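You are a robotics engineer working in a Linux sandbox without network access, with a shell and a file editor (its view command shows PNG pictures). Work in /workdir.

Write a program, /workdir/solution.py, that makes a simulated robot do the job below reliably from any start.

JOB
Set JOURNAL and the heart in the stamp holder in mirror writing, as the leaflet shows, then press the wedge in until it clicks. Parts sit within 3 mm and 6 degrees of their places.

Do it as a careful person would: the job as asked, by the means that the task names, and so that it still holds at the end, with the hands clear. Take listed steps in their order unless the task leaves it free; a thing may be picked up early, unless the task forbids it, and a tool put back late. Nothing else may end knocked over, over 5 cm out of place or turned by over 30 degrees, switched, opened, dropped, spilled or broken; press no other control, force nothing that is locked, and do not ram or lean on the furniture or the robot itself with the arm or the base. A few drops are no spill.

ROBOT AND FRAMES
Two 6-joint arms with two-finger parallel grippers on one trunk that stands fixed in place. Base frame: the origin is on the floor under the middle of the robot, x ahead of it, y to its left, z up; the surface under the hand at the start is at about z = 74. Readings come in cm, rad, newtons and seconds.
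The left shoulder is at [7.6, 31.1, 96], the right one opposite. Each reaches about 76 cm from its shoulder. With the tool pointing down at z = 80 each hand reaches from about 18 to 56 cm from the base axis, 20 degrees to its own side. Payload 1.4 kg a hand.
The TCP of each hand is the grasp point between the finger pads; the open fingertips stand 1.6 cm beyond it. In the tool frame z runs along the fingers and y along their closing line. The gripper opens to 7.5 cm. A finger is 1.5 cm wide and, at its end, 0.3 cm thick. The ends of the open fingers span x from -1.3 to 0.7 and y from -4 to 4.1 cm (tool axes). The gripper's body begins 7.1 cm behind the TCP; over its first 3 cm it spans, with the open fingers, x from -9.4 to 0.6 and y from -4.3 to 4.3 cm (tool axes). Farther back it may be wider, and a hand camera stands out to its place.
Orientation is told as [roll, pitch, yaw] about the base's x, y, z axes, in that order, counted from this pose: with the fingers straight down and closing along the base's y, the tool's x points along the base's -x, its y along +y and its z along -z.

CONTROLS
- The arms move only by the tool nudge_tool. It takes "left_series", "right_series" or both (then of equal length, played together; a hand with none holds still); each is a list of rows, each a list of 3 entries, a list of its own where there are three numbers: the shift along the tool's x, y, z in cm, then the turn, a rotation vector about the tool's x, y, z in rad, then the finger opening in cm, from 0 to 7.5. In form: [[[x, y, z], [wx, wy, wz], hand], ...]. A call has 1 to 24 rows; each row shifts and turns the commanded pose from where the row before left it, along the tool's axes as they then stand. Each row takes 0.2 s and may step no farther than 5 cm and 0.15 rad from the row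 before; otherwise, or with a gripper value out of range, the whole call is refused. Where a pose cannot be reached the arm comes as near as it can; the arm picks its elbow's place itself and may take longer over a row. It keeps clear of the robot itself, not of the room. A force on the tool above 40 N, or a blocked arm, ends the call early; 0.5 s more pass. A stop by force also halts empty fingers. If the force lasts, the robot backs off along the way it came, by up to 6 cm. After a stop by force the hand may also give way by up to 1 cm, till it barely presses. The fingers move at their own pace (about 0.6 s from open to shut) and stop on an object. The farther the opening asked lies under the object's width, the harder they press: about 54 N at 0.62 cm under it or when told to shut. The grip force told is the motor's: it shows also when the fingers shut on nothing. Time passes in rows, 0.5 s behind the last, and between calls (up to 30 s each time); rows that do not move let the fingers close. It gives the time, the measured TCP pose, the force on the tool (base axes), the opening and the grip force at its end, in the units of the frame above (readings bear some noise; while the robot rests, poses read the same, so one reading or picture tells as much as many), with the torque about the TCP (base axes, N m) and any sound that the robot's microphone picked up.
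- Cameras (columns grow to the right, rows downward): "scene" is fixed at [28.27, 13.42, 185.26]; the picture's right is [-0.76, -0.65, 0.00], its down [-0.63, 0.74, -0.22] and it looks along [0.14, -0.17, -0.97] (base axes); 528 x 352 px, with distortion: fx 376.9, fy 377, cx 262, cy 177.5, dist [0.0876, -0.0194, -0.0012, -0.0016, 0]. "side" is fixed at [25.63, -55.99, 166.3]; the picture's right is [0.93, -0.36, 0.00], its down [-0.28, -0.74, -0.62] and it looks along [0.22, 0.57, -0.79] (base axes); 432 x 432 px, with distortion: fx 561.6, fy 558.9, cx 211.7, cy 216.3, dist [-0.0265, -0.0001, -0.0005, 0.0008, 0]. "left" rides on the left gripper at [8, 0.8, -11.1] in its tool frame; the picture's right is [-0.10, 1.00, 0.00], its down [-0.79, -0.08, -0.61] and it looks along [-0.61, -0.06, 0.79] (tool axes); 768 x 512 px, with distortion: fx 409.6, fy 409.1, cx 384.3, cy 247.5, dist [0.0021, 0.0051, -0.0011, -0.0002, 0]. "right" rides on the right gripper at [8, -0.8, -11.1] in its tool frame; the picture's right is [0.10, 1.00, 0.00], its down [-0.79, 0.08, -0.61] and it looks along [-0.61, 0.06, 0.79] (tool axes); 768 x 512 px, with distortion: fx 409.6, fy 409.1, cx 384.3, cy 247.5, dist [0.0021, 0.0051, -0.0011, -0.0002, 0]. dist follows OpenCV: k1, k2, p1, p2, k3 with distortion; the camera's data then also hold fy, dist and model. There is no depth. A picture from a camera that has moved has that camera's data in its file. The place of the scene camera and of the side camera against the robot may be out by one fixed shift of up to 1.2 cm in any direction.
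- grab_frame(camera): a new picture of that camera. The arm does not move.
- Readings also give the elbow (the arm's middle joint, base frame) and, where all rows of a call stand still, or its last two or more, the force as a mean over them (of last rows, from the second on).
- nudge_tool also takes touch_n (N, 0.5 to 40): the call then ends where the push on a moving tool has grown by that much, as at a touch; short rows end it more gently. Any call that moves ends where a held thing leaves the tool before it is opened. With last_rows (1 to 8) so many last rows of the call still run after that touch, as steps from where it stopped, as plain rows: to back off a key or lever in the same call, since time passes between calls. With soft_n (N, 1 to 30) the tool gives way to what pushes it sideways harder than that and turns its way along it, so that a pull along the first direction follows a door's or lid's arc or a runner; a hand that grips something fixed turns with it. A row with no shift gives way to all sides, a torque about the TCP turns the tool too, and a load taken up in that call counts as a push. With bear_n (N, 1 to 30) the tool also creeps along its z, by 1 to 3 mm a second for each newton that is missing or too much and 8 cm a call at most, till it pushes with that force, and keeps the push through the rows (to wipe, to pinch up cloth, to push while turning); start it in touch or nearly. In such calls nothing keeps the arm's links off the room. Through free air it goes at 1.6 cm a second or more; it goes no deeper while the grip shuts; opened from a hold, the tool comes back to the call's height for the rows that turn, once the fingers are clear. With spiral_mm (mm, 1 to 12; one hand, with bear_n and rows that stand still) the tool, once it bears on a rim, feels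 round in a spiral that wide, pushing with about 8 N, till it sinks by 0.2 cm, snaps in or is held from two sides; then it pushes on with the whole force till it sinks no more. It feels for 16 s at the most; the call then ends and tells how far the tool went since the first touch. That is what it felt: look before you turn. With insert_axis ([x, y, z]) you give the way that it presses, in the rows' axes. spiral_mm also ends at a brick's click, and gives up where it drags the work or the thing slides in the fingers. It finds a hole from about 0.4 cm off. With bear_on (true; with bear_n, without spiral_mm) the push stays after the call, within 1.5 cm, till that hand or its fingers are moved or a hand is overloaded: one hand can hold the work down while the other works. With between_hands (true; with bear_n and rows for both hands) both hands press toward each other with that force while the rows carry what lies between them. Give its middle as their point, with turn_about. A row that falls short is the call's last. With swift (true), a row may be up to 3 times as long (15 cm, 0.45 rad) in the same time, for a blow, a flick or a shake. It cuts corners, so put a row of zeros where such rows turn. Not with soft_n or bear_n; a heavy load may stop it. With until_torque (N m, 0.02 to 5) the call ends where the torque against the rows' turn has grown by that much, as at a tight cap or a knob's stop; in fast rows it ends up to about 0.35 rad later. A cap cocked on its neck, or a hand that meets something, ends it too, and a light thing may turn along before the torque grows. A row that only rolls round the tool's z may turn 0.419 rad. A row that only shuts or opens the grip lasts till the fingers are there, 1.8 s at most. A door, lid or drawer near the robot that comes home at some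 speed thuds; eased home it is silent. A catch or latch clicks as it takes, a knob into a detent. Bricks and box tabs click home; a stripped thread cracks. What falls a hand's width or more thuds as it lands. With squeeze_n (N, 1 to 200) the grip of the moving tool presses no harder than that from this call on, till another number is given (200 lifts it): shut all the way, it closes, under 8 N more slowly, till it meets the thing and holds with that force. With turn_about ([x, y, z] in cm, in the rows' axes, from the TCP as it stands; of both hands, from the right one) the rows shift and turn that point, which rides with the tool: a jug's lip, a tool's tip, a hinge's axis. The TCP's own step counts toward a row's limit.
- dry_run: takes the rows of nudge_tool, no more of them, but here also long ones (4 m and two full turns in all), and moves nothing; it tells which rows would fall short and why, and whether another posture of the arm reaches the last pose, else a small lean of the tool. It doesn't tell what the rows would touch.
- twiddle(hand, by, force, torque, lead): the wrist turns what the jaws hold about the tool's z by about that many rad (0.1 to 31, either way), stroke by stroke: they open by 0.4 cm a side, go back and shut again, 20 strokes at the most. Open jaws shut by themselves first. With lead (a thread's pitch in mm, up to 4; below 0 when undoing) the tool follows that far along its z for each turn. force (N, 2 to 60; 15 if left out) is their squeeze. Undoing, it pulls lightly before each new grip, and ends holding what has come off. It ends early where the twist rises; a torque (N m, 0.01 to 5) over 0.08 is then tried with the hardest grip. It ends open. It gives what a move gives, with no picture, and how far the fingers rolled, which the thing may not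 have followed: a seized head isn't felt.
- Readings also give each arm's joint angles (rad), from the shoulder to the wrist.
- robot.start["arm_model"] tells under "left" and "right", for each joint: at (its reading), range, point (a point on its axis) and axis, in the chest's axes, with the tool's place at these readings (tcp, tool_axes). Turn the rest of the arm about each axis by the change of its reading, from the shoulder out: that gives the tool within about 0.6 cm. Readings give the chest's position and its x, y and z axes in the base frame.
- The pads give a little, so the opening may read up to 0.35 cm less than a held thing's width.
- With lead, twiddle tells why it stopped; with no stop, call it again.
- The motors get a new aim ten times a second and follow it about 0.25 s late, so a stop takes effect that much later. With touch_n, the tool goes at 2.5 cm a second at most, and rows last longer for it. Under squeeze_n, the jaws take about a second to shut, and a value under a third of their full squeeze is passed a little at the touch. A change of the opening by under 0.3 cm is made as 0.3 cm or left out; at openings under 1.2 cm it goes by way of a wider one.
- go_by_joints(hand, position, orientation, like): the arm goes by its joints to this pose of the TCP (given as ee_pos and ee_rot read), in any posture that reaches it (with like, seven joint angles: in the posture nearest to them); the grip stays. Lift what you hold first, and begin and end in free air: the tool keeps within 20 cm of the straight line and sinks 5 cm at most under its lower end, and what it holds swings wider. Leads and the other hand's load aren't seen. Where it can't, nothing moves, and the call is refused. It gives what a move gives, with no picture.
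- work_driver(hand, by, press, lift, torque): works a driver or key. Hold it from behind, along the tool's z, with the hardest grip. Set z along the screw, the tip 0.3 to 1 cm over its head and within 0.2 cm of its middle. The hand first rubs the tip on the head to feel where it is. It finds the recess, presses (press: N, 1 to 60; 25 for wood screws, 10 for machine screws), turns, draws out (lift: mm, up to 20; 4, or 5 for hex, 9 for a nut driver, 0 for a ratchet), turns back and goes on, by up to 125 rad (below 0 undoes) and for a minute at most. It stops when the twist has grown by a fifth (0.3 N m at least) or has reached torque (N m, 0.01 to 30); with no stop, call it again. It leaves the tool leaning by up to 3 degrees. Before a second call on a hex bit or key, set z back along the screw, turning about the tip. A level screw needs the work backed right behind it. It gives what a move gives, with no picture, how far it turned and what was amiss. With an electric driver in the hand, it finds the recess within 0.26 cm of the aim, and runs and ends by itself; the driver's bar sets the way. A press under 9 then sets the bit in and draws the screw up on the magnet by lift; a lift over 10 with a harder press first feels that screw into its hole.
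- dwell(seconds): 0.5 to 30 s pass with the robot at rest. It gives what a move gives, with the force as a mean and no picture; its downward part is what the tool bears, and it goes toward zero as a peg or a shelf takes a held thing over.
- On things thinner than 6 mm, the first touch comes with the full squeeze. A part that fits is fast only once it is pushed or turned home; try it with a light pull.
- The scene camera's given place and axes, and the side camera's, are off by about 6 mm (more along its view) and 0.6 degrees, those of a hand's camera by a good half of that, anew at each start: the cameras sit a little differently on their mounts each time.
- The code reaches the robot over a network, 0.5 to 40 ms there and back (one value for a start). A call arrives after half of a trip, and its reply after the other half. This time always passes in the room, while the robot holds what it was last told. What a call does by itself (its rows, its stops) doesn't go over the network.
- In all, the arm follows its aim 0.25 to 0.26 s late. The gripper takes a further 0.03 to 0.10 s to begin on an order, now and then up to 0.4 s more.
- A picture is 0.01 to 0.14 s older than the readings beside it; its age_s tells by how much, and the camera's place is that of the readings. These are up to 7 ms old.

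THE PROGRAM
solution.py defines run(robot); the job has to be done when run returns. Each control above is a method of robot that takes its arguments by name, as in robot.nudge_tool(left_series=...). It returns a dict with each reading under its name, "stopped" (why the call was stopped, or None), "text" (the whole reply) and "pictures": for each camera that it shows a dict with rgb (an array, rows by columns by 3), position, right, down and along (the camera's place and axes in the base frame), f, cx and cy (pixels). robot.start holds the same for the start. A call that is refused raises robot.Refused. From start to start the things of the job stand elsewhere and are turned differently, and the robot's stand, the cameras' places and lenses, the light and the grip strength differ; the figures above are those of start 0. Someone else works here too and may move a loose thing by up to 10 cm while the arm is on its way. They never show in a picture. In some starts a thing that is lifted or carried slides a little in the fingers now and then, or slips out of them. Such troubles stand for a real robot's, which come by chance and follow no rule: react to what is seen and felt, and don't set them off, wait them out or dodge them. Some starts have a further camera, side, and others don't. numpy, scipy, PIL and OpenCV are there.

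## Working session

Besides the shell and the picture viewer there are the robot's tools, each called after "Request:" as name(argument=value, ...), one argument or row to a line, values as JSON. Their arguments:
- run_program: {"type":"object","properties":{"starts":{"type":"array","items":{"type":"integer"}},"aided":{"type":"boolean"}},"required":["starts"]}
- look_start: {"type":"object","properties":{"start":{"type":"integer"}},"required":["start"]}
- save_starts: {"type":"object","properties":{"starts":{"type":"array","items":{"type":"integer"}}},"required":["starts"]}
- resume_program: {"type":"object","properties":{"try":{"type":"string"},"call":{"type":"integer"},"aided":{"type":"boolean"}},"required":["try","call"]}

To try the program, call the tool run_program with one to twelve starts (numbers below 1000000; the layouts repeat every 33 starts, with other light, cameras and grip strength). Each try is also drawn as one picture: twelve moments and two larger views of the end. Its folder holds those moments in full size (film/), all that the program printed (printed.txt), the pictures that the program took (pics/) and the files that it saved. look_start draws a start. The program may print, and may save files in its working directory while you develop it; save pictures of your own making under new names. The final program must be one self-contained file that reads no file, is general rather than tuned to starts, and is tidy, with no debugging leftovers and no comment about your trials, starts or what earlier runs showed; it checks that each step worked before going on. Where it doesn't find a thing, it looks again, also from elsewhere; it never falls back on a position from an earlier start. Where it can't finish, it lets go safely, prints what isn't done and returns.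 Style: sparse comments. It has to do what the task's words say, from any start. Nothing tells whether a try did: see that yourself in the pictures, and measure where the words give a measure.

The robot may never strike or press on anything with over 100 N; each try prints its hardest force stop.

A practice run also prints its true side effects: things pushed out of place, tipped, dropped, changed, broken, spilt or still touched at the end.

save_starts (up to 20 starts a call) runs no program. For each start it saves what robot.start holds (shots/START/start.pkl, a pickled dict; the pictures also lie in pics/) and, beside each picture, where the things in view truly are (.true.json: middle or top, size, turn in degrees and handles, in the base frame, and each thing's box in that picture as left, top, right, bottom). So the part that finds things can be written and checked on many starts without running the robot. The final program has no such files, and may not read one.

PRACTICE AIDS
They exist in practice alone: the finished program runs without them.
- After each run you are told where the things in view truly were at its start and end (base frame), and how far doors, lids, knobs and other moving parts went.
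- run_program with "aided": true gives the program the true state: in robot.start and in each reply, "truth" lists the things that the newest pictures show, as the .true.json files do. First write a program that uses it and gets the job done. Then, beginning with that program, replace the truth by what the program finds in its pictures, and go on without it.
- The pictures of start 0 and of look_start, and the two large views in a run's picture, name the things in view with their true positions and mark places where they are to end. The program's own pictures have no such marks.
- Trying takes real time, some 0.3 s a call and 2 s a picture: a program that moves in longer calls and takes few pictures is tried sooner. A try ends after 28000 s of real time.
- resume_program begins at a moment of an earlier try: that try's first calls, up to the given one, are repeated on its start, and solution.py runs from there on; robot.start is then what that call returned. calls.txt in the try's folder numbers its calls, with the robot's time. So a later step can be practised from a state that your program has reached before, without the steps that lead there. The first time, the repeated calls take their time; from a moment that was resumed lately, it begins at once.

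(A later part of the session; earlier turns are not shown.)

```bash
cd /workdir && cat src/p3.py src/p4.py
```

```text
class Arm:
    """One arm. 'Read' poses are the motors'; true poses have the estimated errors added."""
    DOUBT = np.array([0.02, 0.02, 0.025, 0.04, 0.04, 0.04, 1.0, 1.0, 1.0])
    WOBBLE = np.array([0.05, 0.05, 0.05, 0.003, 0.003, 0.003])
    PLAY = np.array([5.0, 8.5, 5.0, 5.0, 4.0, 3.8]) / 1000
    BACKLASH = 0.0025
    STIFFNESS = np.array([80, 80, 80, 10, 10, 10]) * 100.0

    def __init__(self, robot, side):
        self.robot, self.side = robot, side
        self.sign = 1 if side == 'left' else -1
        self.base = np.array([6.0, 30.0 * self.sign, 96.0])
        self.errors, self.play = np.zeros(15), self.PLAY
        self.held = self.grip = self.release = None
        self.parked = self.calibrated = self.carries = self.clicked = False
        self.swing = 0.0
        self.note(robot.start)
        self.command, self.order = self.read, min(7.5, self.opening)
        picture = Picture(robot.start['pictures'][side])
        self.tint, self.mount = picture.tint, invert(self.read) @ picture.pose
        self.calibrate(picture)

    def note(self, reply):
        self.reply, sign = reply, self.sign
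        swing, shoulder, _, elbow, wrist, side, roll = reply[self.side + '_joint angles']
        self.read = forward(self.base, [-sign * swing, shoulder, elbow, wrist,
                                        sign * (side - np.pi / 2), -sign * roll])
        self.read[:3, 3] += 0.75 * (reply[self.side + '_ee_pos'] - self.read[:3, 3])
        self.joints = backward(self.base, self.read)
        self.swing += np.clip(0, *(self.joints[0] - self.swing + np.array([-1, 1]) * self.BACKLASH))
        self.joints[0] = self.swing
        self.opening = reply[self.side + '_opening']
        self.clicked |= bool(re.search('heard:.*(snap|click)', reply['text']))
        if 'heard' in reply['text']: dbg('HEARD', re.findall('heard.*', reply['text']))  #D

    def calibrate(self, picture):
        """Finds how the camera sits from the outlines of the fingers."""
        edges = []
        for side in (-1, 1):
            line = (FINGER + (0, self.opening / 2, 0)) * (1, side, 1)
            edges += [(a, b)[::side] for a, b in zip(line, line[1:])]
        edges = apply(invert(self.mount), edges)
        picture.pose = np.eye(4)
        fit = Fit(picture, np.eye(4), variances(0.4, 0.4, 0.4, 0.004, 0.004, 0.004))
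        bright = picture.rgb.sum(2) / np.float32(1.7)
        for reach in (22, 14, 8, 4, 3, 2, 2):
            fit.step(bright, *sample(apply(fit.pose, edges), 0.25), reach)
        self.calibrated = fit.quality > 0.7
        if self.calibrated:
            self.mount = self.mount @ invert(fit.pose)

    def pose(self, errors=None):
        errors = self.errors if errors is None else errors
        T = forward(self.base + errors[6:9], self.joints + errors[:6] + droop(self.joints))
        return T @ frame(errors[9:12], errors[12:])

    def solve(self, T):
        T = T @ invert(frame(self.errors[9:12], self.errors[12:]))
        joints = backward(self.base + self.errors[6:9], T) - self.errors[:6]
        return joints - droop(joints)

    def leeway(self, T):
        """How far the joints stay from their limits, and the camera from the trunk, at a true pose."""
        joints = self.solve(T)
        x, y, _ = apply(T, (11.1, 0, -11.6))
        trunk = np.hypot(x, max(0, abs(y) - 10)) - TRUNK
        return min((joints - LOW).min(), (HIGH - joints).min(), trunk / 10)

    def lowest(self, T):
        points = [BULK] + [(FINGER + (0, self.opening / 2, 0)) * (1, side, 1) for side in (-1, 1)]
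        if self.held:
            points.append(apply(invert(self.grip), self.held.corners))
        return apply(T, np.vstack(points))[:, 2].min()

    def picture(self):
        data = self.robot.grab_frame(camera=self.side)['pictures'][self.side]
        picture = Picture(data, self.tint)
        if not self.calibrated and not self.held:
            self.calibrate(picture)
        self.mask(picture)
        return picture

    def mask(self, picture):
        picture.pose = self.mount
        heel = [[0.65, 0, -1.05], [-3, 0.1, -1.05]]
        root = [[x, y, -6] for x in (0.65, -6) for y in (0.1, 2.5)]
        for part in (np.r_[FINGER[1:6], heel], np.r_[FINGER[[0, 5, 6]], heel, root]):
            for side in (-1, 1):
                picture.cover((part + (0, self.opening / 2, 0)) * (1, side, 1), 3)
        picture.cover(np.array([[0.7, y, z] for y in (-7, 7) for z in (-5.7, -9)]))
        picture.pose = self.pose() @ self.mount

    def send(self, path, **options):
        """Runs through read poses; tells whether the arm got to the end."""
        self.parked = False
        rows = []
        for goal in path:
            start, way = self.command, offset(goal, self.command)
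            count = int(max(np.linalg.norm(way[:3]) / 4.5, np.linalg.norm(way[3:]) / 0.14)) + 1
            for k in range(1, count + 1):
                target = displaced(start, way * k / count)
                row = invert(self.command) @ target
                rows.append([row[:3, 3].tolist(), rotvec(row).tolist(), float(self.order)])
                self.command = self.command @ frame(*rows[-1][:2])
        for first in range(0, len(rows), 24):
            self.note(self.robot.nudge_tool(**{self.side + '_series': rows[first:first + 24]},
                                            **options))
            if self.reply['stopped'] or 'out of reach' in self.reply['text']:
                dbg('STOP', self.reply['stopped'], self.reply['text'][:300])
                self.command = self.read
                return False
        return True

    def follow(self, poses, free=True, **options):
        """Runs through true poses, each joint told ahead by what its friction holds it back."""
        joints = [self.joints] + [np.clip(self.solve(T), LOW - 0.03, HIGH + 0.03) for T in poses]
        ways = [np.clip((joints[k] - joints[max(0, k - 4)]) / 0.002, -1, 1) for k in range(len(joints))]
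        path = [forward(self.base, q + self.play * way) for q, way in zip(joints[1:], ways[1:])]
        self.swing = next((q[0] for q in joints[::-1] if abs(q[0] - joints[-1][0]) > 0.008), self.swing)
        if not self.send(path, **options):
            return False
        if free:
            short = joints[-1] - self.joints
            small = np.clip(short, -0.005, 0.005)
            self.command = forward(self.base, backward(self.base, self.command) - 0.9 * short + 0.55 * small)
            self.play = np.clip(self.play + 0.08 * ways[-1] * small, 0.3 * self.PLAY, 2.5 * self.PLAY)
        return True

    def line(self, T, pace=1.0, free=True, **options):
        """Goes straight to a true pose, by about pace cm a row and slower at the end."""
        start = self.pose()
        way = offset(T, start)
        count = int(np.linalg.norm(way[:3]) / pace) + 1
        parts = list((np.arange(count) + 1) / count)
        if count > 1:
            parts.insert(-1, 1 - 0.3 / count)
        return self.follow([displaced(start, way * part) for part in parts], free, **options)

    def settle(self, T, within, tries=5):
        """Corrects until the tool is that near T, along the tool's axes; each try asks a little less."""
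        for k in range(tries + 1):
            if (np.abs((invert(T) @ self.pose())[:3, 3]) < np.multiply(within, 1 + 0.3 * k)).all():
                return True
            if k == tries or not self.line(T):
                return False

    def bear(self, T, way, forces):
        """Presses that way with the fingertips at a true pose, with each force in turn."""
        joints = self.solve(T)
        tips = np.array([apply(forward(self.base, joints + 1e-3 * e), (0, 0, TIP)) for e in np.eye(7, 6)])
        give = (tips[:6] - tips[6]) @ way / 1e-3 / self.STIFFNESS
        path = [forward(self.base, joints + force * give) for force in forces]
        reached = self.send(path)
        if not self.reply['stopped']:
            self.command = path[-1]
        return reached

    def lifted(self, T):
        T = raised(T, max(0.0, SAFE - self.lowest(T)))
        inward = np.append(self.base[:2] - T[:2, 3], 0)
        for _ in range(30):
            if self.solve(T)[2] > LOW[2]:
                break
            T = displaced(T, 0.4 * inward / np.linalg.norm(inward))
        return T

    def travel(self, T):
        """Goes to a true pose over everything that stands on the table."""
        for _ in range(3):
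            start, over = self.lifted(self.pose()), self.lifted(T)
            path = []
            if start[2, 3] - self.pose()[2, 3] > 0.5:
                way = offset(start, self.pose())
                path = [displaced(self.pose(), way * k) for k in (0.3, 0.65, 1, 1)]
            a, b = self.solve(start), self.solve(over)
            way = offset(over, start)
            count = int(max(np.linalg.norm(way[:3]) / 3, np.abs(b - a).max() / 0.1)) + 2
            for k in range(1, count + 1):
                joints = a + (b - a) * k / count + self.errors[:6]
                path.append(self.lifted(forward(self.base + self.errors[6:9], joints)))
            way = offset(T, over)
            path += [displaced(over, way * k) for k in (0, 0.4, 0.75, 1) if way[2] < -0.3 or k == 1]
            held = self.held
            if self.follow(path) and np.abs(offset(T, self.pose())[:3]).max() < 1.5:
                return True
            if held and not self.holds():
                return False
        return False

    def fingers(self, opening):
        self.order = opening
        self.send([self.command])
        for _ in range(3):
            if opening == 0 or abs(self.opening - opening) < 0.35:
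                break
            self.send([self.command])

    def holds(self):
        return self.order == 0 and self.opening > 0.5

    def park(self):
        if not self.parked:
            self.parked = self.travel(frame((24, 48 * self.sign, 92)) @ DOWN)


class Belief:
    """Kalman filter over the errors of both arms and the poses of the resting things."""
    LOOSE = variances(20, 20, 0.03, 0.003, 0.003, 1.0)

    def __init__(self, arms, things):
        self.arms, self.things = arms, things
        self.slot = {arm: np.arange(15) + 15 * k for k, arm in enumerate(arms)}
        self.slot.update({thing: np.arange(6) + 30 + 6 * k for k, thing in enumerate(things)})
        self.cover = np.eye(30 + 6 * len(things))
        self.posture = {arm: arm.joints for arm in arms}
        for arm in arms:
            self.reset(self.slot[arm], variances(*arm.DOUBT, *arm.WOBBLE))

    def reset(self, slot, cover):
        self.cover[slot] = self.cover[:, slot] = 0
        self.cover[np.ix_(slot, slot)] = cover

    def loosen(self, thing, pose):
        thing.pose = pose
        self.reset(self.slot[thing], self.LOOSE)

    def nudge(self, thing):
        """Allows for a thing having been pushed a little."""
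        slot = self.slot[thing]
        self.cover[slot, slot] += np.square([0.4, 0.4, 0, 0, 0, 0.04])

    def age(self, arm):
        """Lets the arm's errors wander, the more the farther it has moved."""
        slot = self.slot[arm]
        moved, self.posture[arm] = arm.joints - self.posture[arm], arm.joints
        arm.errors[9:] = 0
        self.reset(slot[9:], variances(*arm.WOBBLE))
        self.cover[slot[:9], slot[:9]] += (0.012 * arm.DOUBT) ** 2
        self.cover[slot[:6], slot[:6]] += (0.003 * moved) ** 2

    @staticmethod
    def slopes(arm, errors):
        """How the tool shifts (at the base's origin) and turns with each error."""
        back = invert(arm.pose(errors))
        return np.array([offset(arm.pose(errors + 1e-3 * e) @ back, np.eye(4)) / 1e-3
                         for e in np.eye(15)]).T

    @staticmethod
    def at(slopes, place):
        return np.vstack([slopes[:3] + np.cross(slopes[3:].T, place).T, slopes[3:]])

    def doubt(self, arm, slopes, place):
        """Covariance of a resting thing's pose as this arm's camera would see it."""
        A = self.at(slopes, place)
        return (A @ self.cover[np.ix_(self.slot[arm], self.slot[arm])] @ A.T
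                + variances(1, 1, 0.25, 0.01, 0.01, 0.2))

    def vagueness(self, thing, arm):
        """How ill the thing's place on the table is known from this arm's tool, in cm."""
        H = np.zeros((6, len(self.cover)))
        H[:, self.slot[arm]] = self.at(self.slopes(arm, arm.errors), thing.pose[:3, 3])
        H[:, self.slot[thing]] = -np.eye(6)
        return np.sqrt(np.trace((H @ self.cover @ H.T)[:2, :2]))

    def update(self, arm, sightings):
        """Takes (thing, pose in the tool frame, covariance, pose if it has been moved).

        Returns the things whose sightings were credible.
        """
        def terms(thing, seen, slopes, change):
            T = arm.pose(arm.errors + change[self.slot[arm]]) @ seen
            H = np.zeros((6, len(change)))
            H[:, self.slot[arm]] = self.at(slopes, T[:3, 3])
            H[:, self.slot[thing]] = -np.eye(6)
            return offset(T, displaced(thing.pose, change[self.slot[thing]])), H

        def surprise(thing, seen, noise):
            gap, H = terms(thing, seen, slopes, change)
            return gap @ np.linalg.solve(H @ self.cover @ H.T + noise, gap)

        change = np.zeros(len(self.cover))
        slopes = self.slopes(arm, arm.errors)
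        for thing, seen, noise, resting in sightings:
            if (thing.pose is None or abs(thing.pose[2, 3] - resting[2, 3]) > 0.25
                    or surprise(thing, seen, noise) > 25):
                self.loosen(thing, resting)
        for _ in range(2):
            taken = [sighting[:3] for sighting in sightings if surprise(*sighting[:3]) < 30]
            if 2 * len(taken) >= len(sightings):
                break
            dbg('   SURPRISE', [(s[0].name, round(surprise(*s[:3]))) for s in sightings])
            self.cover[self.slot[arm][:9], self.slot[arm][:9]] += (0.3 * arm.DOUBT) ** 2
        if not taken:
            return []
        noise = np.zeros((6 * len(taken),) * 2)
        for k, sighting in enumerate(taken):
            noise[6 * k:6 * k + 6, 6 * k:6 * k + 6] = sighting[2]
        for _ in range(3):
            slopes = self.slopes(arm, arm.errors + change[self.slot[arm]])
            gaps, H = map(np.concatenate, zip(*[terms(thing, seen, slopes, change)
                                                for thing, seen, _ in taken]))
            gain = np.linalg.solve(H @ self.cover @ H.T + noise, H @ self.cover).T
            change = gain @ (H @ change - gaps)
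        keep = np.eye(len(change)) - gain @ H
        self.cover = keep @ self.cover @ keep.T + gain @ noise @ gain.T
        for each in self.arms:
            each.errors = each.errors + change[self.slot[each]]
        for thing in self.things:
            if thing.pose is not None:
                thing.pose = displaced(thing.pose, change[self.slot[thing]])
        return [sighting[0] for sighting in taken]


class Scene:
    """What the cameras have shown: the things, the free table and the arms' errors."""
    GRID = 2

    def __init__(self, robot, arms):
        self.robot, self.reader = robot, Reader()
        self.things = make_things()
        self.holder, self.wedge = self.things['holder'], self.things['wedge']
        self.belief = Belief(arms, list(self.things.values()))
        self.free = np.zeros(((ZONE[1] - ZONE[0]) * self.GRID).astype(int)[::-1], np.float32)
        self.clock, self.wedged = 0, False

    def fresh(self, thing):
        return thing.seen == self.clock

    def note_free(self, picture, weight, reach):
        rows, columns = np.indices(self.free.shape) / self.GRID
        x, y = ZONE[0] - picture.pose[:2, 3]
        shown = picture.plan(~picture.covered, TABLE, self.GRID) > 0.99
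        shown &= np.hypot(columns + x, rows + y) < reach
        blue = picture.plan(blur(picture.blue, 1.5), TABLE, self.GRID)
        self.free += weight * shown * (blue - self.free)

    def overview(self):
        """Places and areas of the brown and dark patches that the fixed camera shows."""
        picture = Picture(self.robot.grab_frame(camera='scene')['pictures']['scene'])
        self.note_free(picture, 0.9, 200)
        dark = picture.light < -1.0
        marks = picture.plan((picture.warmth > 0.55) | dark, TRAY + 1.5, 4) > 0.5
        return [(place, area) for place, area in blobs(marks, 4)
                if 0.8 < area < 130 and place[0] < ZONE[1, 0] - 3]

    def look(self, arm):
        self.clock += 1
        self.belief.age(arm)
        picture = arm.picture()
        slopes = self.belief.slopes(arm, arm.errors)
        if arm.held:
            self.inspect(arm, picture)

        def attempt(guess):
            return Fit(picture, guess, self.belief.doubt(arm, slopes, guess[:3, 3]))

        def learn(fits):
            sightings = []
            for thing, fit in fits.items():
                if fit:
                    pose, noise = fit.measurement(thing)
                    sightings.append((thing, invert(arm.pose()) @ pose, noise, fit.resting()))
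            for thing in self.belief.update(arm, sightings):
                thing.seen, thing.seat = self.clock, None
            picture.pose = arm.pose() @ arm.mount
            self.note.update(fits)  #D

        self.note = {}  #D
        if arm.held is not self.holder:
            learn({self.holder: self.find_holder(picture, attempt)})
        fits = self.find_blocks(picture, attempt, arm)
        if self.wedged and self.fresh(self.holder):
            self.check_wedge(picture)
        if arm.held is not self.wedge and self.wedge.seat is None:
            fits[self.wedge] = self.find_wedge(picture, attempt)
        learn(fits)
        self.wedged &= self.wedge.seat is not None or not self.fresh(self.wedge)
        for thing in self.seated():
            thing.pose = self.holder.pose @ thing.seat
        dbg(' look', arm.side, ' '.join(f'{t.name[:2]}{f.quality:.1f}' for t, f in self.note.items() if f), ' '.join(f'{t.name}@{t.seat[0, 3]:.2f},{t.seat[1, 3]:.2f}' for t in self.seated() if self.fresh(t)), 'w', arm.errors[9:12])
        self.note_free(picture, 0.5, 32)
        return picture

    def room(self, moved):
        """Distance of each table cell from whatever is in the way of the thing that is moved."""
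        free = np.uint8(self.free > 0.5)
        free = cv2.morphologyEx(free, cv2.MORPH_CLOSE, np.ones((3, 3), np.uint8))
        for thing in sorted(self.things.values(), key=lambda thing: thing is not moved):
            if thing.pose is not None and thing.seat is None:
                cells = (apply(thing.pose, thing.corners)[:, :2] - ZONE[0]) * self.GRID
                hull = cv2.convexHull(cells.round().astype(np.int32))
                cv2.fillConvexPoly(free, hull, int(thing is moved))
                if thing is moved:
                    cv2.polylines(free, [hull], True, 1, 3 * self.GRID)
        free[:, 0] = free[:, -1] = free[0] = free[-1] = 0
        return cv2.distanceTransform(free, cv2.DIST_L2, 5) / self.GRID

    def seated(self):
        return [thing for thing in self.things.values() if thing.seat is not None]

    def inspect(self, arm, picture):
        """Measures how the held thing sits in the fingers and hides it from other searches."""
        thing, tool = arm.held, arm.pose()
        pose, axis = tool @ invert(arm.grip), tool[:3, 1]
        # The jaws let it shift in their plane and swing about their closing line.
        swing = np.r_[np.cross(axis, pose[:3, 3] - apply(tool, PAD)), axis]
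        play = 0.003 ** 2 * np.eye(6) + 0.04 ** 2 * np.outer(swing, swing)
        play[:3, :3] += 0.02 ** 2 * np.outer(axis, axis)
        if thing is self.holder or pose[2, 2] < 0.7:
            play[:3, :3] += 0.1 ** 2 * (np.eye(3) - np.outer(axis, axis))
            fit = Fit(picture, pose, play).edges(thing, (6, 3, 2))
        else:
            across = np.cross(axis, thing.middle(pose) - picture.pose[:3, 3])
            slide = np.array([0, 0, -1]) if arm.carries else across / np.linalg.norm(across)
            shifts = np.arange(-0.21 if arm.carries else -0.69, 0.7, 0.03)
            scores = [max(picture.likeness(thing, displaced(pose, shift * slide + aside * axis))
                          for aside in (-0.05, 0, 0.05)) for shift in shifts]
            shift = shifts[np.argmax(scores)]
            dbg('  like', max(scores), shift, scores[np.abs(shifts).argmin()])
            if max(scores) > max(0.55, scores[np.abs(shifts).argmin()] + 0.1 * arm.carries):
                pose = displaced(pose, shift * slide)
            fit = Fit(picture, pose, play)
            fits = [fit.moved(displaced(pose, turn * swing)).edges(thing, (3, 2, 2)) for turn in (0, -0.1, 0.1)]
            fit = max(fits, key=lambda fit: fit.quality + 0.12 * (fit is fits[0]))
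        dbg('  hand', thing.name, fit.quality, fit.count, offset(invert(tool) @ fit.pose, invert(arm.grip)))
        arm.grip = invert(fit.pose if fit.quality > 0.55 else pose) @ tool
        arm.carries = True
        picture.cover(apply(tool @ invert(arm.grip), thing.corners), 2)

    def find_holder(self, picture, attempt):
        holder = self.holder
        cool = np.float32(200 * np.clip(0.7 - picture.warmth, 0, 0.5))
        around = np.array([[x, y, 0] for x in np.arange(-15, 16) / 5 for y in np.arange(-15, 16) / 5])

        def guesses():
            if holder.pose is not None:
                yield holder.pose
            yield from spot_holder(picture)

        def inside(pose):
            return [(thing, pose @ thing.seat) for thing in self.seated()]

        def ends(fit):
            return fit.agree[np.abs(fit.along @ fit.pose[:3, 1]) > 1]

        def red(fit, places):
            spots = apply(fit.pose, [[x, y, RIM] for x in places for y in (-0.6, 0, 0.6)])
            return picture.pixels(picture.red, spots[fit.visible(spots, inside(fit.pose), 0.35)])

        def best(fit, poses, weight):
            fits = [fit.moved(pose).edges(holder, (3, 2, 2), inside(pose)) for pose in poses]
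            return max(fits, key=lambda fit: fit.agree.sum() / (fit.count + 10)
                       + 0.15 * np.sum(2 * ends(fit) - 1) / (len(ends(fit)) + 10)
                       - 0.02 * (red(fit, (8.35, 8.55)).sum() + np.sum(~red(fit, (8.0,))))
                       + weight * fit.contrast(holder, cool, [(0, 0, 0)])[0])

        for guess in guesses():
            fit = attempt(guess)
            contrast = fit.contrast(holder, cool, around) - 2 * np.linalg.norm(around, axis=1)
            if contrast.max() < 22:
                continue
            near = displaced(guess, around[contrast.argmax()])
            rough = fit.moved(near).outline(holder, cool, (9, 4), inside(near)).pose
            fit = best(fit, [guess] + [pose @ frame((0, y, 0)) for pose in (near, rough)
                                       for y in (0, -0.3, 0.3)], 0.01)
            level = fit.resting()
            fit = best(fit, [fit.pose] + [level @ frame((x / 5, 0, 0)) for x in range(-4, 5)], 0)
            edge, patch = ends(fit), red(fit, (7.5, 7.9))
            if len(edge) < 14:
                fit.blind = fit.pose[:3, 0] * (3, 3, 0)
            fit.shade = fit.contrast(holder, cool, [(0, 0, 0)])[0]  #D
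            if fit.count > 10: dbg('   holder', fit.quality, fit.count, 'ends', edge.sum(), len(edge), len(patch) < 3 or patch.mean() > 0.4, contrast.max(), fit.shade)  #D
            if (fit.quality > 0.5 and fit.count > 35 and (len(patch) < 3 or patch.mean() > 0.4)
                    and (len(edge) < 14 or edge.mean() > 0.5)):
                return fit
        return None

    def tray_heading(self, place, poses):
        """The way that the blocks around a place are turned."""
        near = [(np.linalg.norm(T[:2, 3] - place), heading(T)) for T in poses if T[2, 2] > 0.9]
        near = [np.exp(1j * yaw) / (4 + gap) for gap, yaw in near if gap < 14]
        return np.angle(sum(near)) if near else None

    def support(self, picture, place):
        """Height of what a thing at this place stands on."""
        turns = np.linspace(0, 2 * np.pi, 24, endpoint=False)
        around = np.c_[place + 2.2 * np.c_[np.cos(turns), np.sin(turns)], np.full(24, TABLE)]
        return TABLE if picture.share(picture.blue, around) > 0.4 else TRAY

    def find_blocks(self, picture, attempt, arm):
        """Fits of the blocks that stand loose; those in the holder get their seats."""
        holder, eye, height = self.holder, picture.pose[:3, 3], TRAY + FACE
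        located = self.fresh(holder) and self.belief.vagueness(holder, arm) < 0.25
        faces = self.reader.read(picture, height)
        plain = [flat(*place, 0, yaw) for name, place, yaw, _ in faces if name not in 'ONS']
        fits = {}
        for name, place, yaw, likeness in faces:
            thing, ray = self.things[name], np.append(place, height) - eye
            if thing is arm.held or (thing.seat is not None and not located):
                continue
            if name in 'ONS':
                known = thing.pose is not None and thing.pose[2, 2] > 0.9
                usual = heading(thing.pose) if known else self.tray_heading(place, plain)
                if usual is None:
                    continue
                yaw += np.pi * (abs(wrap(yaw - usual)) > np.pi / 2)
            if located:
                origin, way = apply(invert(holder.pose), eye), ray @ holder.pose[:3, :3]
                x, y, _ = origin + way * (FLOOR + FACE - origin[2]) / way[2]
                if abs(x) < SLOT_END and abs(y) < HALF_WIDTH:
                    if all(other is thing or abs(x - other.seat[0, 3]) > 0.7 for other in self.seated()):
                        thing.seat, thing.seen = flat(x, y, FLOOR, yaw - heading(holder.pose)), self.clock
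                    continue
            if thing.seat is not None and likeness < 0.86:
                continue
            foot = self.support(picture, place)
            place = (eye + ray * (foot + FACE - eye[2]) / ray[2])[:2]
            fit = attempt(flat(*place, foot, yaw)).edges(thing, (3, 2, 2))
            if fit.quality > 0.5 and fit.count > 25:
                fits[thing] = fit
        return fits

    def check_wedge(self, picture):
        """Looks whether the wedge's grey top is where it was set."""
        wedge, eye = self.wedge, picture.pose[:3, 3]
        top = [[x, y, 2.2] for x in (-0.35, 0, 0.35) for y in (-0.5, 0, 0.5)]
        top = apply(self.holder.pose @ wedge.home, top)
        shown = picture.shows(top)
        for other in self.seated():
            if other is not wedge:
                shown &= ~hidden(top, eye, other, self.holder.pose @ other.seat, 0.25)
        ray = eye - top[4]
        if shown.sum() > 5 and ray[2] > 0.6 * np.linalg.norm(ray):
            grey = picture.share((picture.warmth < 0.55) & (picture.light < -0.3), top[shown])
            dbg('   wedge top', grey)
            wedge.seat, wedge.seen = (wedge.home, self.clock) if grey > 0.5 else (None, wedge.seen)

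    def find_wedge(self, picture, attempt):
        wedge = self.wedge
        bright = np.float32(150 * np.exp(np.minimum(picture.light, 0.2)))
        guesses = [flat(*place, self.support(picture, place), yaw)
                   for place in spot_wedge(picture) for yaw in np.arange(6) * np.pi / 6]
        if wedge.pose is not None:
            guesses.append(wedge.pose)
        best, top = None, 1.95
        for guess in guesses:
            rough = attempt(guess).outline(wedge, bright, (6, 3, 2, 2))
            if rough.quality > 0.45 and rough.count > 25:
                fit = rough.moved(rough.pose).edges(wedge, (2, 2))
                score = rough.quality + fit.quality + picture.likeness(wedge, fit.pose) - 0.01 * fit.strain()
                if score > top:
                    best, top = fit, score
        if best and wedge.pose is not None and best.pose[:2, 0] @ wedge.pose[:2, 0] < 0:
            best.pose, best.guess = (T @ flat(0, 0, 0, np.pi) for T in (best.pose, best.guess))
        if best: dbg('   wedge', top, best.pose[:3, 3])  #D
        return best
```

```bash
cd /workdir && cat src/p5.py
```

```text
class Grip:
    """A way to hold a thing: the tool's pose in the thing's frame and the jaws' openings."""

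    def __init__(self, arm, tool, span, cost, turn=0.0):
        self.arm, self.tool, self.span, self.cost = arm, tool, span, cost
        self.turn = flat(0, 0, 0, turn)
        self.opening = None


def leaning(yaw, tilt, pad):
    """Tool pose with the middle of the pads at a point; a positive tilt lowers the camera."""
    return (flat(*pad, yaw) @ DOWN @ frame(turn=(0, -tilt, 0))) @ frame(-PAD)


def finger_points(opening):
    return np.array([[x, side * (opening / 2 + y), z]
                     for z, back, thick in ((TIP, -0.47, 0.28), (1.0, -1.1, 0.4), (0.3, -1.7, 0.52),
                                            (-0.6, -2.5, 0.68), (-1.7, -3.5, 1.0))
                     for x in np.linspace(back, 0.62, 5) for y in (0, thick) for side in (-1, 1)])


class Job:
    STANDOFF = frame((-0.8, 0, -7.2))

    def __init__(self, robot):
        self.robot = robot
        self.arms = [Arm(robot, side) for side in ('left', 'right')]
        self.scene = Scene(robot, self.arms)
        self.things, self.holder, self.wedge = self.scene.things, self.scene.holder, self.scene.wedge
        self.presses, self.locked = 0, False

    def use(self, arm):
        for other in self.arms:
            if other is not arm:
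                other.park()

    def nearer(self, place):
        return min(self.arms, key=lambda arm: np.linalg.norm(arm.base[:2] - place[:2]))

    def view(self, arm, place, distance=23, roll=None):
        """Looks down on a place as steeply as the arm can."""
        point = np.append(place[:2], TRAY + 1.5)
        azimuth = np.arctan2(*(point - arm.base)[1::-1])
        ray = np.array([-0.39, 0, 0.92])
        options = []
        for yaw, lean, pitch, more in itertools.product(
                np.arange(-4, 5) * 0.4, (0, 0.2, 0.4, 0.6), (-0.2, 0, 0.2), (0, 4, 9, 15)):
            T = (frame(turn=(0, 0, azimuth)) @ frame(turn=(0, -lean, 0)) @ flat(0, 0, 0, yaw)
                 @ DOWN @ frame(turn=(0, pitch, 0)))
            T[:3, 3] = point - T[:3, :3] @ (arm.mount[:3, 3] + (distance + more) * ray)
            if arm.leeway(T) > 0.1 and T[0, 3] > 22 and arm.lowest(T) > SAFE + 1.5:
                turn = 0.1 * np.abs(arm.solve(T) - arm.joints).max() if roll is None else abs(yaw - roll)
                options.append((np.arccos(-T[2, :3] @ ray) ** 2 + 0.04 * more + 0.4 * turn, T))
        if options:
            self.use(arm)
            arm.order = arm.order if arm.held else 7.5
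            arm.travel(min(options, key=lambda option: option[0])[1])
            self.scene.look(arm)

    def survey(self):
        """Looks at each tray from several sides, which also shows the arms' errors."""
        for arm in self.arms:
            arm.park()
        marks = self.scene.overview()
        dbg('marks', [(p.round(), round(a)) for p, a in marks])
        for arm in self.arms:
            small = [place for place, area in marks if area < 25 and self.nearer(place) is arm]
            middle = np.median(small, axis=0) if len(small) > 2 else np.array([49, 23 * arm.sign])
            for roll in (0, 1.2 * arm.sign, -1.2 * arm.sign):
                self.view(arm, middle, 25, roll)
                known = [thing.pose[:2, 3] for thing in self.things.values()
                         if thing is not self.holder and thing.pose is not None
                         and np.linalg.norm(thing.pose[:2, 3] - middle) < 17]
                if known:
                    middle = np.mean(known, axis=0)

    def find(self, thing):
        """Looks for a thing where it was, then at unexplained patches, then all over."""
        def places():
            if thing.pose is not None:
                yield thing.middle()[:2], 22
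            for arm in self.arms:
                arm.park()
            others = [other.middle()[:2] for other in self.things.values()
                      if other is not thing and other.pose is not None]
            size = 70 if thing is self.holder else 5
            for place, area in sorted(self.scene.overview(), key=lambda m: abs(np.log(m[1] / size)))[:20]:
                if size / 6 < area < size * 6 and all(np.linalg.norm(place - p) > 2.5 for p in others):
                    yield place, 22
            for y, x in itertools.product((34, 17, 0, -17, -34), (30, 47, 64)):
                yield np.array([x, y]), 27

        for place, distance in places():
            dbg('find', thing.name, place)
            for roll in (None, 1.2, -1.2)[:3 if distance < 25 else 1]:
                self.view(self.nearer(place), place, distance, roll)
                if self.scene.fresh(thing):
                    return
        raise Failure(f'cannot find the {thing.name}')

    def clear(self, T, opening, thing):
        """Whether the hand at this pose stays off the table and the other things."""
        bulk = apply(T, BULK)
        if bulk[:, 2].min() < TABLE + 1.9:
            return False
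        fingers = apply(T, finger_points(opening))
        for other in self.things.values():
            if other is not thing and other.pose is not None:
                low = bulk[bulk[:, 2] < apply(other.pose, other.corners)[:, 2].max() + 0.6]
                if other.gap(fingers) < 0.15 or other.gap(low) < 2.3:
                    return False
        return True

    def usable(self, grip, thing, pose):
        """Whether the grip can be made or undone with the thing at this pose."""
        T, arm = pose @ grip.tool, grip.arm
        if min(arm.leeway(P) for P in (T, raised(T, 2.5), T @ self.STANDOFF)) < 0.03:
            return None
        for play in (1.6, 1.1, 0.7):
            if self.clear(T, grip.span + play, thing):
                return grip.span + play
        return None

    def setting_grips(self, thing):
        """Upright grips that leave the side towards the red end free of the fingers."""
        width, _, top = thing.size
        for arm, turn in itertools.product(self.arms, (0, np.pi)[:1 + (thing is self.wedge)]):
            for yaw, back in ((0, 1.2), (np.pi, 0.8)):
                back += 0.2 * (thing is self.wedge)
                tool = flat(width / 2 - back, 0, max(top - 1.1, 1.3) + TIP, yaw) @ DOWN
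                yield Grip(arm, flat(0, 0, 0, turn) @ tool, DEPTH, 0.2 * (yaw == 0), turn)

    def moving_grips(self, thing, pose):
        """Any firm grips, leaning ones too."""
        tilts = (0, 0.2, 0.35, 0.5, 0.6, 0.68, 0.74, 0.77, 0.8, 0.83)
        for arm, tilt, turn in itertools.product(self.arms, tilts, (0, np.pi)):
            if thing is self.holder:
                for x in (0, -2.5, 2.5, -5, 5, -7.2, 7.2):
                    yield Grip(arm, leaning(turn, tilt, (x, 0, 1.45)), 2 * HALF_WIDTH,
                               tilt + abs(x) / 12)
                for x in (-7.6, 7.6) if tilt > 0.45 else ():
                    tool = leaning(turn + np.pi / 2, tilt, (x, 0, 0))
                    tip = apply(tool, (0.6, 0, TIP))
                    yield Grip(arm, displaced(tool, (0, -tip[1], RIM - 0.72 - tip[2])),
                               HALF_LENGTH - SLOT_END, tilt + 2)
            else:
                for across, span in ((0, DEPTH), (np.pi / 2, thing.size[0])):
                    yield Grip(arm, leaning(turn + across, tilt, (0, 0, thing.size[2] - 0.7)), span, tilt)

    def choose(self, thing, pose, grips):
        """The usable ones of these grips, the easiest first."""
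        usable = []
        for grip in grips:
            grip.opening = self.usable(grip, thing, pose)
            if grip.opening:
                leeway = grip.arm.leeway(pose @ grip.tool)
                grip.cost += max(0, 0.25 - leeway) + 0.5 * (grip.span + 1.6 - grip.opening)
                grip.cost += 0.1 * (grip.arm is not self.nearer(pose[:3, 3]))
                usable.append(grip)
        return sorted(usable, key=lambda grip: grip.cost)

    @staticmethod
    def margin(thing, pose, room):
        """How far the thing's middle line stays from all else at this pose."""
        line = np.linspace(-1, 1, 9)[:, None] * (max(0, thing.size[0] - thing.size[1]) / 2, 0, 0)
        return read_plan(room, Scene.GRID, apply(pose, line)).min()

    def resting_places(self, thing, near):
        """Free poses on the table, those near a given place first."""
        room = self.scene.room(thing)
        spots = np.array(list(itertools.product(np.arange(25, 56, 2.0), np.arange(-42, 43, 2.0))))
        free = read_plan(room, Scene.GRID, spots)
        cost = np.linalg.norm(spots - near[:2], axis=1) - 3 * np.minimum(free, 6)
        for spot in [spots[k] for k in np.argsort(cost) if free[k] > 3.4][:120]:
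            poses = [flat(*spot, TABLE, yaw) for yaw in np.arange(24) * np.pi / 12]
            yield [pose for pose in poses if self.margin(thing, pose, room) > 3.4]

    def detour(self, thing, near, onward):
        """A grip and a resting place from which the thing can be taken in a better way."""
        grips = self.choose(thing, thing.pose, self.moving_grips(thing, thing.pose))
        for grip in grips[:12]:
            arm, options = grip.arm, []
            for poses in self.resting_places(thing, near):
                for pose in poses:
                    then = self.usable(grip, thing, pose) and onward(pose)
                    if then:
                        leeway = min(arm.leeway(pose @ grip.tool), then.arm.leeway(pose @ then.tool), 0.45)
                        turn = abs(arm.solve(pose @ grip.tool)[5] - arm.solve(thing.pose @ grip.tool)[5])
                        far = np.linalg.norm(pose[:2, 3] - near[:2])
                        options.append((then.cost - 2 * leeway + 0.05 * turn + 0.02 * far, pose))
                if len(options) > 60:
                    break
            if options:
                return grip, min(options, key=lambda option: option[0])[1]
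        return None, None

    def move(self, thing, grip, goal):
        """Carries a thing to a place on the table; with no grip for it, looks at it more closely."""
        if grip is None:
            for arm in self.arms:
                self.view(arm, thing.middle(), 16)
            self.find(thing)
        elif self.pick(thing, grip) and not self.put(grip.arm, goal):
            self.set_aside(grip.arm)

    def pick(self, thing, grip):
        """Takes the thing; false if it is not where it was expected or was missed."""
        arm, scene = grip.arm, self.scene
        expected = thing.pose
        dbg('PICK', thing.name, arm.side, thing.pose[:3, 3], heading(thing.pose), 'tilt', np.arccos(-grip.tool[2, 2]), 'span', grip.span, 'at', grip.tool[:3, 3])
        self.use(arm)
        arm.order = min(7.5, grip.span + 3.2)
        arm.travel(thing.pose @ grip.tool @ self.STANDOFF)
        scene.look(arm)
        if not scene.fresh(thing):
            self.find(thing)
            return False
        moved = offset(thing.pose, expected)
        if (np.linalg.norm(moved[:3]) > 1.5 or np.linalg.norm(moved[3:]) > 0.2
                or arm.leeway(thing.pose @ grip.tool) < 0 or self.sits(thing)):
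            return False
        T = thing.pose @ grip.tool
        arm.order = grip.opening
        near = T @ frame((0.3, 0, -2.3))
        arm.line(near, 1.5)
        arm.settle(near, (0.2, 0.15, 0.3))
        if not (arm.line(T, 0.7, False) and np.linalg.norm(offset(T, arm.pose())[:3]) < 0.6
                and arm.settle(T, (0.11, 0.15, 0.12), 7)):
            dbg(' blocked', (invert(T) @ arm.pose())[:3, 3])
            arm.line(T @ self.STANDOFF, 1.5)
            return False
        dbg(' at grip', (invert(T) @ arm.pose())[:3, 3])
        before = arm.pose()
        arm.fingers(0)
        before = displaced(before, offset(arm.pose(), before) * (0.5, 0.5, 1, 0, 0, 0))
        dbg(' shut', arm.opening, (invert(T) @ arm.pose())[:3, 3])
        scene.belief.loosen(thing, thing.pose)
        if abs(arm.opening - grip.span + 0.1) > 0.3:
            arm.fingers(grip.opening)
            arm.line(T @ self.STANDOFF, 1.5)
            return False
        # The jaws centre the thing and square it; along them it stays where it was.
        slip = offset(invert(before) @ thing.pose, invert(grip.tool)) * (1, 0, 1, 0, 1, 0)
        centre = invert(before) @ T
        slip[[0, 2]] = centre[[0, 2], 3]
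        arm.held, arm.grip = thing, invert(frame(slip[:3], slip[3:]) @ invert(grip.tool))
        arm.release, arm.carries, thing.seat = grip.opening, False, None
        scene.wedged &= thing is not self.wedge
        scene.look(arm)
        return True

    def lost(self, arm):
        """Notes where a thing has left the fingers, if it has."""
        if arm.held is None:
            return True
        if arm.holds():
            return False
        thing = arm.held
        place = thing.middle(arm.pose() @ invert(arm.grip))
        print(f'the {thing.name} slipped out of the fingers')
        self.scene.belief.loosen(thing, flat(*place[:2], TABLE, heading(arm.pose() @ invert(arm.grip))))
        arm.held = None
        self.find(thing)
        return True

    def let_go(self, arm):
        thing = arm.held
        pose = arm.pose() @ invert(arm.grip)
        arm.fingers(arm.release)
        arm.held = None
        return thing, pose

    def put(self, arm, pose):
        """Sets the held thing down on the table; false if it does not get there and is still held."""
        dbg('PUT', arm.held.name, pose[:3, 3], heading(pose))
        arm.travel(raised(pose @ arm.grip, 2.2))
        if self.lost(arm):
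            return True
        self.scene.look(arm)
        T = raised(pose @ arm.grip, 0.05)
        arm.line(T, 0.6, False)
        arm.settle(T, (0.3, 0.3, 0.15), 1)
        if self.lost(arm):
            return True
        dbg('  down', offset(arm.pose(), T)[:3])
        if offset(arm.pose(), T)[2] > 0.55:
            return False
        thing, held = self.let_go(arm)
        self.scene.belief.loosen(thing, flat(*held[:2, 3], TABLE, heading(held)))
        arm.line(arm.pose() @ frame((0, 0, -2.5)), 0.8)
        arm.order = min(7.5, arm.order + 1.6)
        arm.line(T @ self.STANDOFF, 1.5)
        self.scene.look(arm)
        if not self.scene.fresh(thing):
            self.find(thing)
        return True

    def set_aside(self, arm):
        """Puts what the hand holds on a free part of the table."""
        thing, tried = arm.held, []
        for poses in self.resting_places(thing, arm.pose()[:3, 3]):
            pose = max(poses, key=lambda pose: arm.leeway(pose @ arm.grip), default=None)
            if (pose is not None and arm.leeway(pose @ arm.grip) > 0.2
                    and all(np.linalg.norm(pose[:2, 3] - place) > 4 for place in tried)):
                if self.put(arm, pose):
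                    return
                tried.append(pose[:2, 3])
        raise Failure(f'cannot put the {thing.name} down')

    def workable(self, pose, spare):
        """Whether both hands can stand upright over the whole slot, clear of the robot."""
        ends = apply(pose, [(-SLOT_END, 0, 0), (SLOT_END, 0, 0)])[:, 0]
        across = abs(wrap(heading(pose) + np.pi / 2)) < 0.55
        return across and (ends - spare > (27.5, 25.0)).all() and all(
            arm.leeway(pose @ flat(x, 0, z, yaw) @ DOWN) > 0.12 + 0.04 * spare
            for arm, yaw in zip(self.arms, (0, np.pi)) for x in (-SLOT_END, SLOT_END) for z in (4, 9))

    def work_places(self):
        """The best poses for the holder, with their costs."""
        room, places = self.scene.room(self.holder), []
        for x, y, turn in itertools.product(range(-4, 7), range(-10, 7, 2), np.arange(-2, 3) * 0.15):
            pose = flat(*WORK + (x, y), TABLE, turn - np.pi / 2)
            margin = self.margin(self.holder, pose, room)
            if margin > 2.4 and self.workable(pose, 0.4):
                tight = 0.6 * max(0, 3.8 - margin) + 0.25 * (not self.workable(pose, 1.5))
                places.append((0.05 * np.hypot(x, y) + abs(turn) + tight, pose))
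        return sorted(places, key=lambda place: place[0])[:5]

    def bring_holder(self):
        holder = self.holder

        def direct(pose, grips):
            options = [(grip.cost + 0.3 * max(0, 0.3 - grip.arm.leeway(goal @ grip.tool)) + cost, grip, goal)
                       for grip in self.choose(holder, pose, grips)[:25] for cost, goal in goals
                       if self.usable(grip, holder, goal)]
            return min(options, key=lambda option: option[0])[1:] if options else (None, None)

        def onward(pose):
            return direct(pose, [grip for grip in self.moving_grips(holder, pose) if grip.cost == 0])[0]

        for _ in range(9):
            if holder.pose is None:
                self.find(holder)
            if self.workable(holder.pose, -0.7):
                return
            goals = self.work_places()
            if not goals:
                for arm in self.arms:
                    self.view(arm, WORK, 27)
                continue
            grip, goal = direct(holder.pose, self.moving_grips(holder, holder.pose))
            if grip is None or grip.cost > 2:
                first = self.detour(holder, goals[0][1][:3, 3], onward)
                if grip is None or first[0] and first[0].cost < grip.cost - 1:
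                    grip, goal = first
            self.move(holder, grip, goal)
        raise Failure('cannot bring the holder within reach')

    def sits(self, thing):
        if thing.seat is None or thing.home is None:
            return False
        wrong = offset(thing.seat, thing.home)
        return abs(wrong[0]) < 0.9 and np.linalg.norm(wrong[3:]) < 0.3

    def set_piece(self, thing):
        def direct(pose):
            goal = self.holder.pose @ thing.home
            for grip in self.choose(thing, pose, self.setting_grips(thing)):
                T = goal @ grip.turn @ grip.tool
                if min(grip.arm.leeway(raised(T, z)) for z in (0, 5)) > 0.05:
                    return grip
            return None

        for _ in range(10):
            if thing.pose is None:
                self.find(thing)
            if self.sits(thing):
                return
            self.bring_holder()
            grip = direct(thing.pose)
            if grip:
                if self.pick(thing, grip):
                    self.insert(thing, grip)
            else:
                near = 0.4 * thing.pose[:3, 3] + 0.6 * self.holder.pose[:3, 3]
                self.move(thing, *self.detour(thing, near, direct))
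        raise Failure(f'cannot set the {thing.name}')

    def insert(self, thing, grip):
        """Lowers the held piece into the slot, slides it up to the others and lets go."""
        scene, holder, arm = self.scene, self.holder, grip.arm
        home = thing.home[0, 3]

        def tool(x, height):
            return holder.pose @ frame((x, 0, height)) @ grip.turn @ arm.grip

        def standing():
            return (invert(holder.pose) @ arm.pose() @ invert(arm.grip))[:3, 3]

        def lower(x, height, pace):
            arm.line(tool(x, height), pace, False)
            dbg('  lower', height, standing() - (x, 0, height), arm.reply[arm.side + '_wrist_force'])
            return standing()[2] < height + 0.27 and arm.holds()

        for _ in range(5):
            # From here the end of the holder on the camera's side is in the picture.
            held = grip.turn @ arm.grip
            self.use(arm)
            scene.belief.nudge(holder)
            arm.travel(tool(np.sign(held[0, 0]) * 3.6 - held[0, 3], RIM + 2.6))
            if self.lost(arm):
                return
            scene.look(arm)
            dbg('INSERT', thing.name, standing(), scene.belief.vagueness(holder, arm))
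            if not scene.fresh(holder) or scene.belief.vagueness(holder, arm) > 0.3:
                self.find(holder)
                continue
            if min(arm.leeway(tool(home, z)) for z in (FLOOR, RIM + 2)) < 0:
                return self.set_aside(arm)
            front = min([SLOT_END] + [other.seat[0, 3] - other.size[0] / 2 for other in scene.seated()])
            x = over = max(front - thing.size[0] / 2 - 0.9, (front - SLOT_END) / 2)
            if thing is self.wedge:
                # It comes down beside the line and moves up to it, so it cannot catch on the heart.
                over, x = min(front - 1.3, home - 0.6), home + 0.35
            arm.line(tool(over, RIM + 2.0), 1.5)
            arm.settle(tool(over, RIM + 2.0), (0.12, 0.15, 0.3))
            if lower(over, RIM + 0.75, 0.4):
                scene.look(arm)
                dbg('  hover', standing() - (over, 0, 0))
                arm.line(tool(over, RIM + 0.58), 0.2)
                arm.line(tool(x, RIM + 0.53), 0.15)
                arm.settle(tool(x, RIM + 0.53), (0.12, 0.05, 0.3))
                dbg('  ready', standing() - (x, 0, 0))
                if any(lower(x - back, RIM - 0.5, 0.25) for back in (0, 0.2, 0.4)):
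                    break
            if self.lost(arm):
                return
        else:
            raise Failure(f'the {thing.name} does not go into the slot')
        for _ in range(3 * (thing is not self.wedge)):
            arm.line(tool(home + 0.35, RIM - 0.5), 0.25, False)
            if standing()[0] > home + 0.2:
                break
        dbg('  slid', standing() - (home, 0, 0), arm.reply[arm.side + '_wrist_force'])
        x, height = standing()[0], max(FLOOR, RIM + 0.15 - (arm.grip[2, 3] - TIP))
        if thing is self.wedge:
            # On its narrow foot it tips over if it is let go under strain.
            x, height = x - 0.2, height + 0.12
            arm.line(tool(x, RIM - 0.6), 0.1, False)
        lower(x, height, 0.2)
        if self.lost(arm):
            return
        self.let_go(arm)
        scene.wedged |= thing is self.wedge
        for piece in [thing] + [other for other in scene.seated() if self.sits(other)]:
            piece.seat = piece.home
            piece.pose = holder.pose @ piece.seat
        scene.belief.nudge(holder)
        arm.line(raised(arm.pose(), 3), 0.6)
        self.view(arm, holder.pose[:3, 3], 21)
        if not scene.fresh(thing):
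            self.find(thing)

    def press(self):
        """Presses on the wedge with shut fingers until it clicks."""
        scene, holder = self.scene, self.holder
        middle = self.wedge.home[0, 3] - 0.06

        def tool(yaw, height, x=middle):
            return holder.pose @ flat(x, 0, height + TIP, yaw) @ DOWN @ frame((-0.06, 0, 0))

        def aimed():
            scene.belief.nudge(holder)
            arm.travel(tool(yaw, 6.0))
            scene.look(arm)
            if not scene.fresh(holder) or scene.belief.vagueness(holder, arm) > 0.3:
                self.find(holder)
                return False
            return self.wedge.seat is not None and self.workable(holder.pose, -1)

        arm, yaw = max(itertools.product(self.arms, (np.pi / 2, -np.pi / 2)),
                       key=lambda way: min(way[0].leeway(tool(way[1], 3)), 0.3) + 0.01 * way[0].sign)
        self.use(arm)
        arm.order, arm.clicked = 0, False
        if self.presses and aimed():
            # A wedge that leans on the holder's end cannot go in, so it is stood up.
            for height, x, pace in ((5, -8.4, 1), (2.9, -8.4, 0.6), (2.55, -8.3, 0.2), (2.55, -6.6, 0.15),
                                    (2.9, -7.3, 0.2), (5, -7.3, 0.6)):
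                arm.line(tool(yaw, height, x), pace, x < -7)
                dbg('  right', apply(invert(holder.pose) @ arm.pose(), (0.06, 0, TIP)), arm.reply[arm.side + '_wrist_force'])
        if not aimed():
            return False
        arm.line(tool(yaw, 4.1), 0.6)
        arm.settle(tool(yaw, 4.1), (0.15, 0.08, 0.2))
        arm.line(tool(yaw, 3.35), 0.3, False)
        way = -holder.pose[:3, 2]
        for force in range(8, min(49, 33 + 4 * self.presses), 4):
            if not arm.bear(tool(yaw, 3.2), way, range(2 if force == 8 else force - 2, force + 1, 2)):
                break
            tip = apply(invert(holder.pose) @ arm.pose(), (0.06, 0, TIP))
            dbg('  press', force, tip, arm.reply[arm.side + '_wrist_force'], arm.clicked)
            if arm.clicked:
                break
            # The push has to go through the wedge's narrow foot, or the wedge tips.
            way = holder.pose[:3, :3] @ (np.clip(0.6 * (middle - 0.09 - tip[0]), -0.2, 0.2), 0, -1)
        if not arm.reply['stopped']:
            arm.bear(tool(yaw, 3.2), way, np.linspace(force - 4, 0, 6))
        arm.line(tool(yaw, 6.0), 0.7)
        self.presses += 1
        return arm.clicked

    def work(self):
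        self.survey()
        for _ in range(24):
            waiting = [self.things[name] for name in LINE + ['wedge'] if not self.sits(self.things[name])]
            if waiting:
                self.set_piece(waiting[0])
            elif self.presses < 7:
                self.bring_holder()
                self.locked = self.press()
            if self.locked:
                break
        self.view(self.nearer(self.holder.pose[:3, 3]), self.holder.pose[:3, 3], 20)

    def undone(self):
        pieces = LINE + ['wedge'] * (not self.locked)
        steps = [f'set the {name}' for name in pieces if not self.sits(self.things[name])]
        return steps + ['press the wedge in'] * (not self.locked)

    def withdraw(self):
        for arm in self.arms:
            if arm.held:
                with contextlib.suppress(Failure):
                    self.set_aside(arm)
            arm.park()


def run(robot):
    job = Job(robot)
    try:
        job.work()
    except (Failure, robot.Refused) as trouble:
        print('stopped:', trouble)
    job.withdraw()
    print('not done: ' + ', '.join(job.undone()) if job.undone() else 'done')
```

```bash
cd /workdir && ls runs | tail -14 && for r in runs/036*; do echo $r $(grep -m1 PICK $r/dbg.txt | cut -c1-60) finds=$(grep -c '^.*find' $r/dbg.txt); done; for r in runs/03[0-6]*; do grep -m1 PICK $r/dbg.txt 2>/dev/null| awk '{print $2,$3,$4}' | cut -c1-12; done | sort | uniq -c
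```

```text
035_start120
035_start121
036_start118
036_start119
036_start122
036_start124
036_start125
036_start126
036_start129
036_start130
036_start131
036_start132
036_start90
036_start94
runs/036_start118 16 PICK holder right [55.04 -2.3 73.99] -2.92 tilt 0.35 sp finds=5
runs/036_start119 20 PICK holder right [56.54 2.84 74. ] -2.57 tilt 0.50 sp finds=4
runs/036_start122 16 PICK holder left [38.97 0.03 74. ] 0.35 tilt 0.00 span finds=2
runs/036_start124 20 PICK holder right [ 69. -27.57 73.99] 1.30 tilt 0.60 finds=5
runs/036_start125 16 PICK holder right [55.48 -2.85 74. ] 1.46 tilt 0.00 spa finds=4
runs/036_start126 16 PICK holder right [61.92 -4.87 74. ] 1.22 tilt 0.74 spa finds=3
runs/036_start129 16 PICK holder right [ 64.99 -17.12 73.98] 1.32 tilt 0.50 finds=7
runs/036_start130 16 PICK holder left [57.02 -2.68 73.99] -1.52 tilt 0.68 spa finds=2
runs/036_start131 20 PICK holder right [49.05 1.51 74. ] -2.99 tilt 0.35 sp finds=4
runs/036_start132 16 PICK holder left [68.18 2.55 74. ] -1.55 tilt 0.74 spa finds=6
runs/036_start90 16 PICK holder right [68.24 -3.48 74. ] -1.69 tilt 0.74 sp finds=1
runs/036_start94 16 PICK holder right [ 72.25 -24. 73.99] -1.48 tilt 0.80 finds=4
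     55 PICK holder 
```

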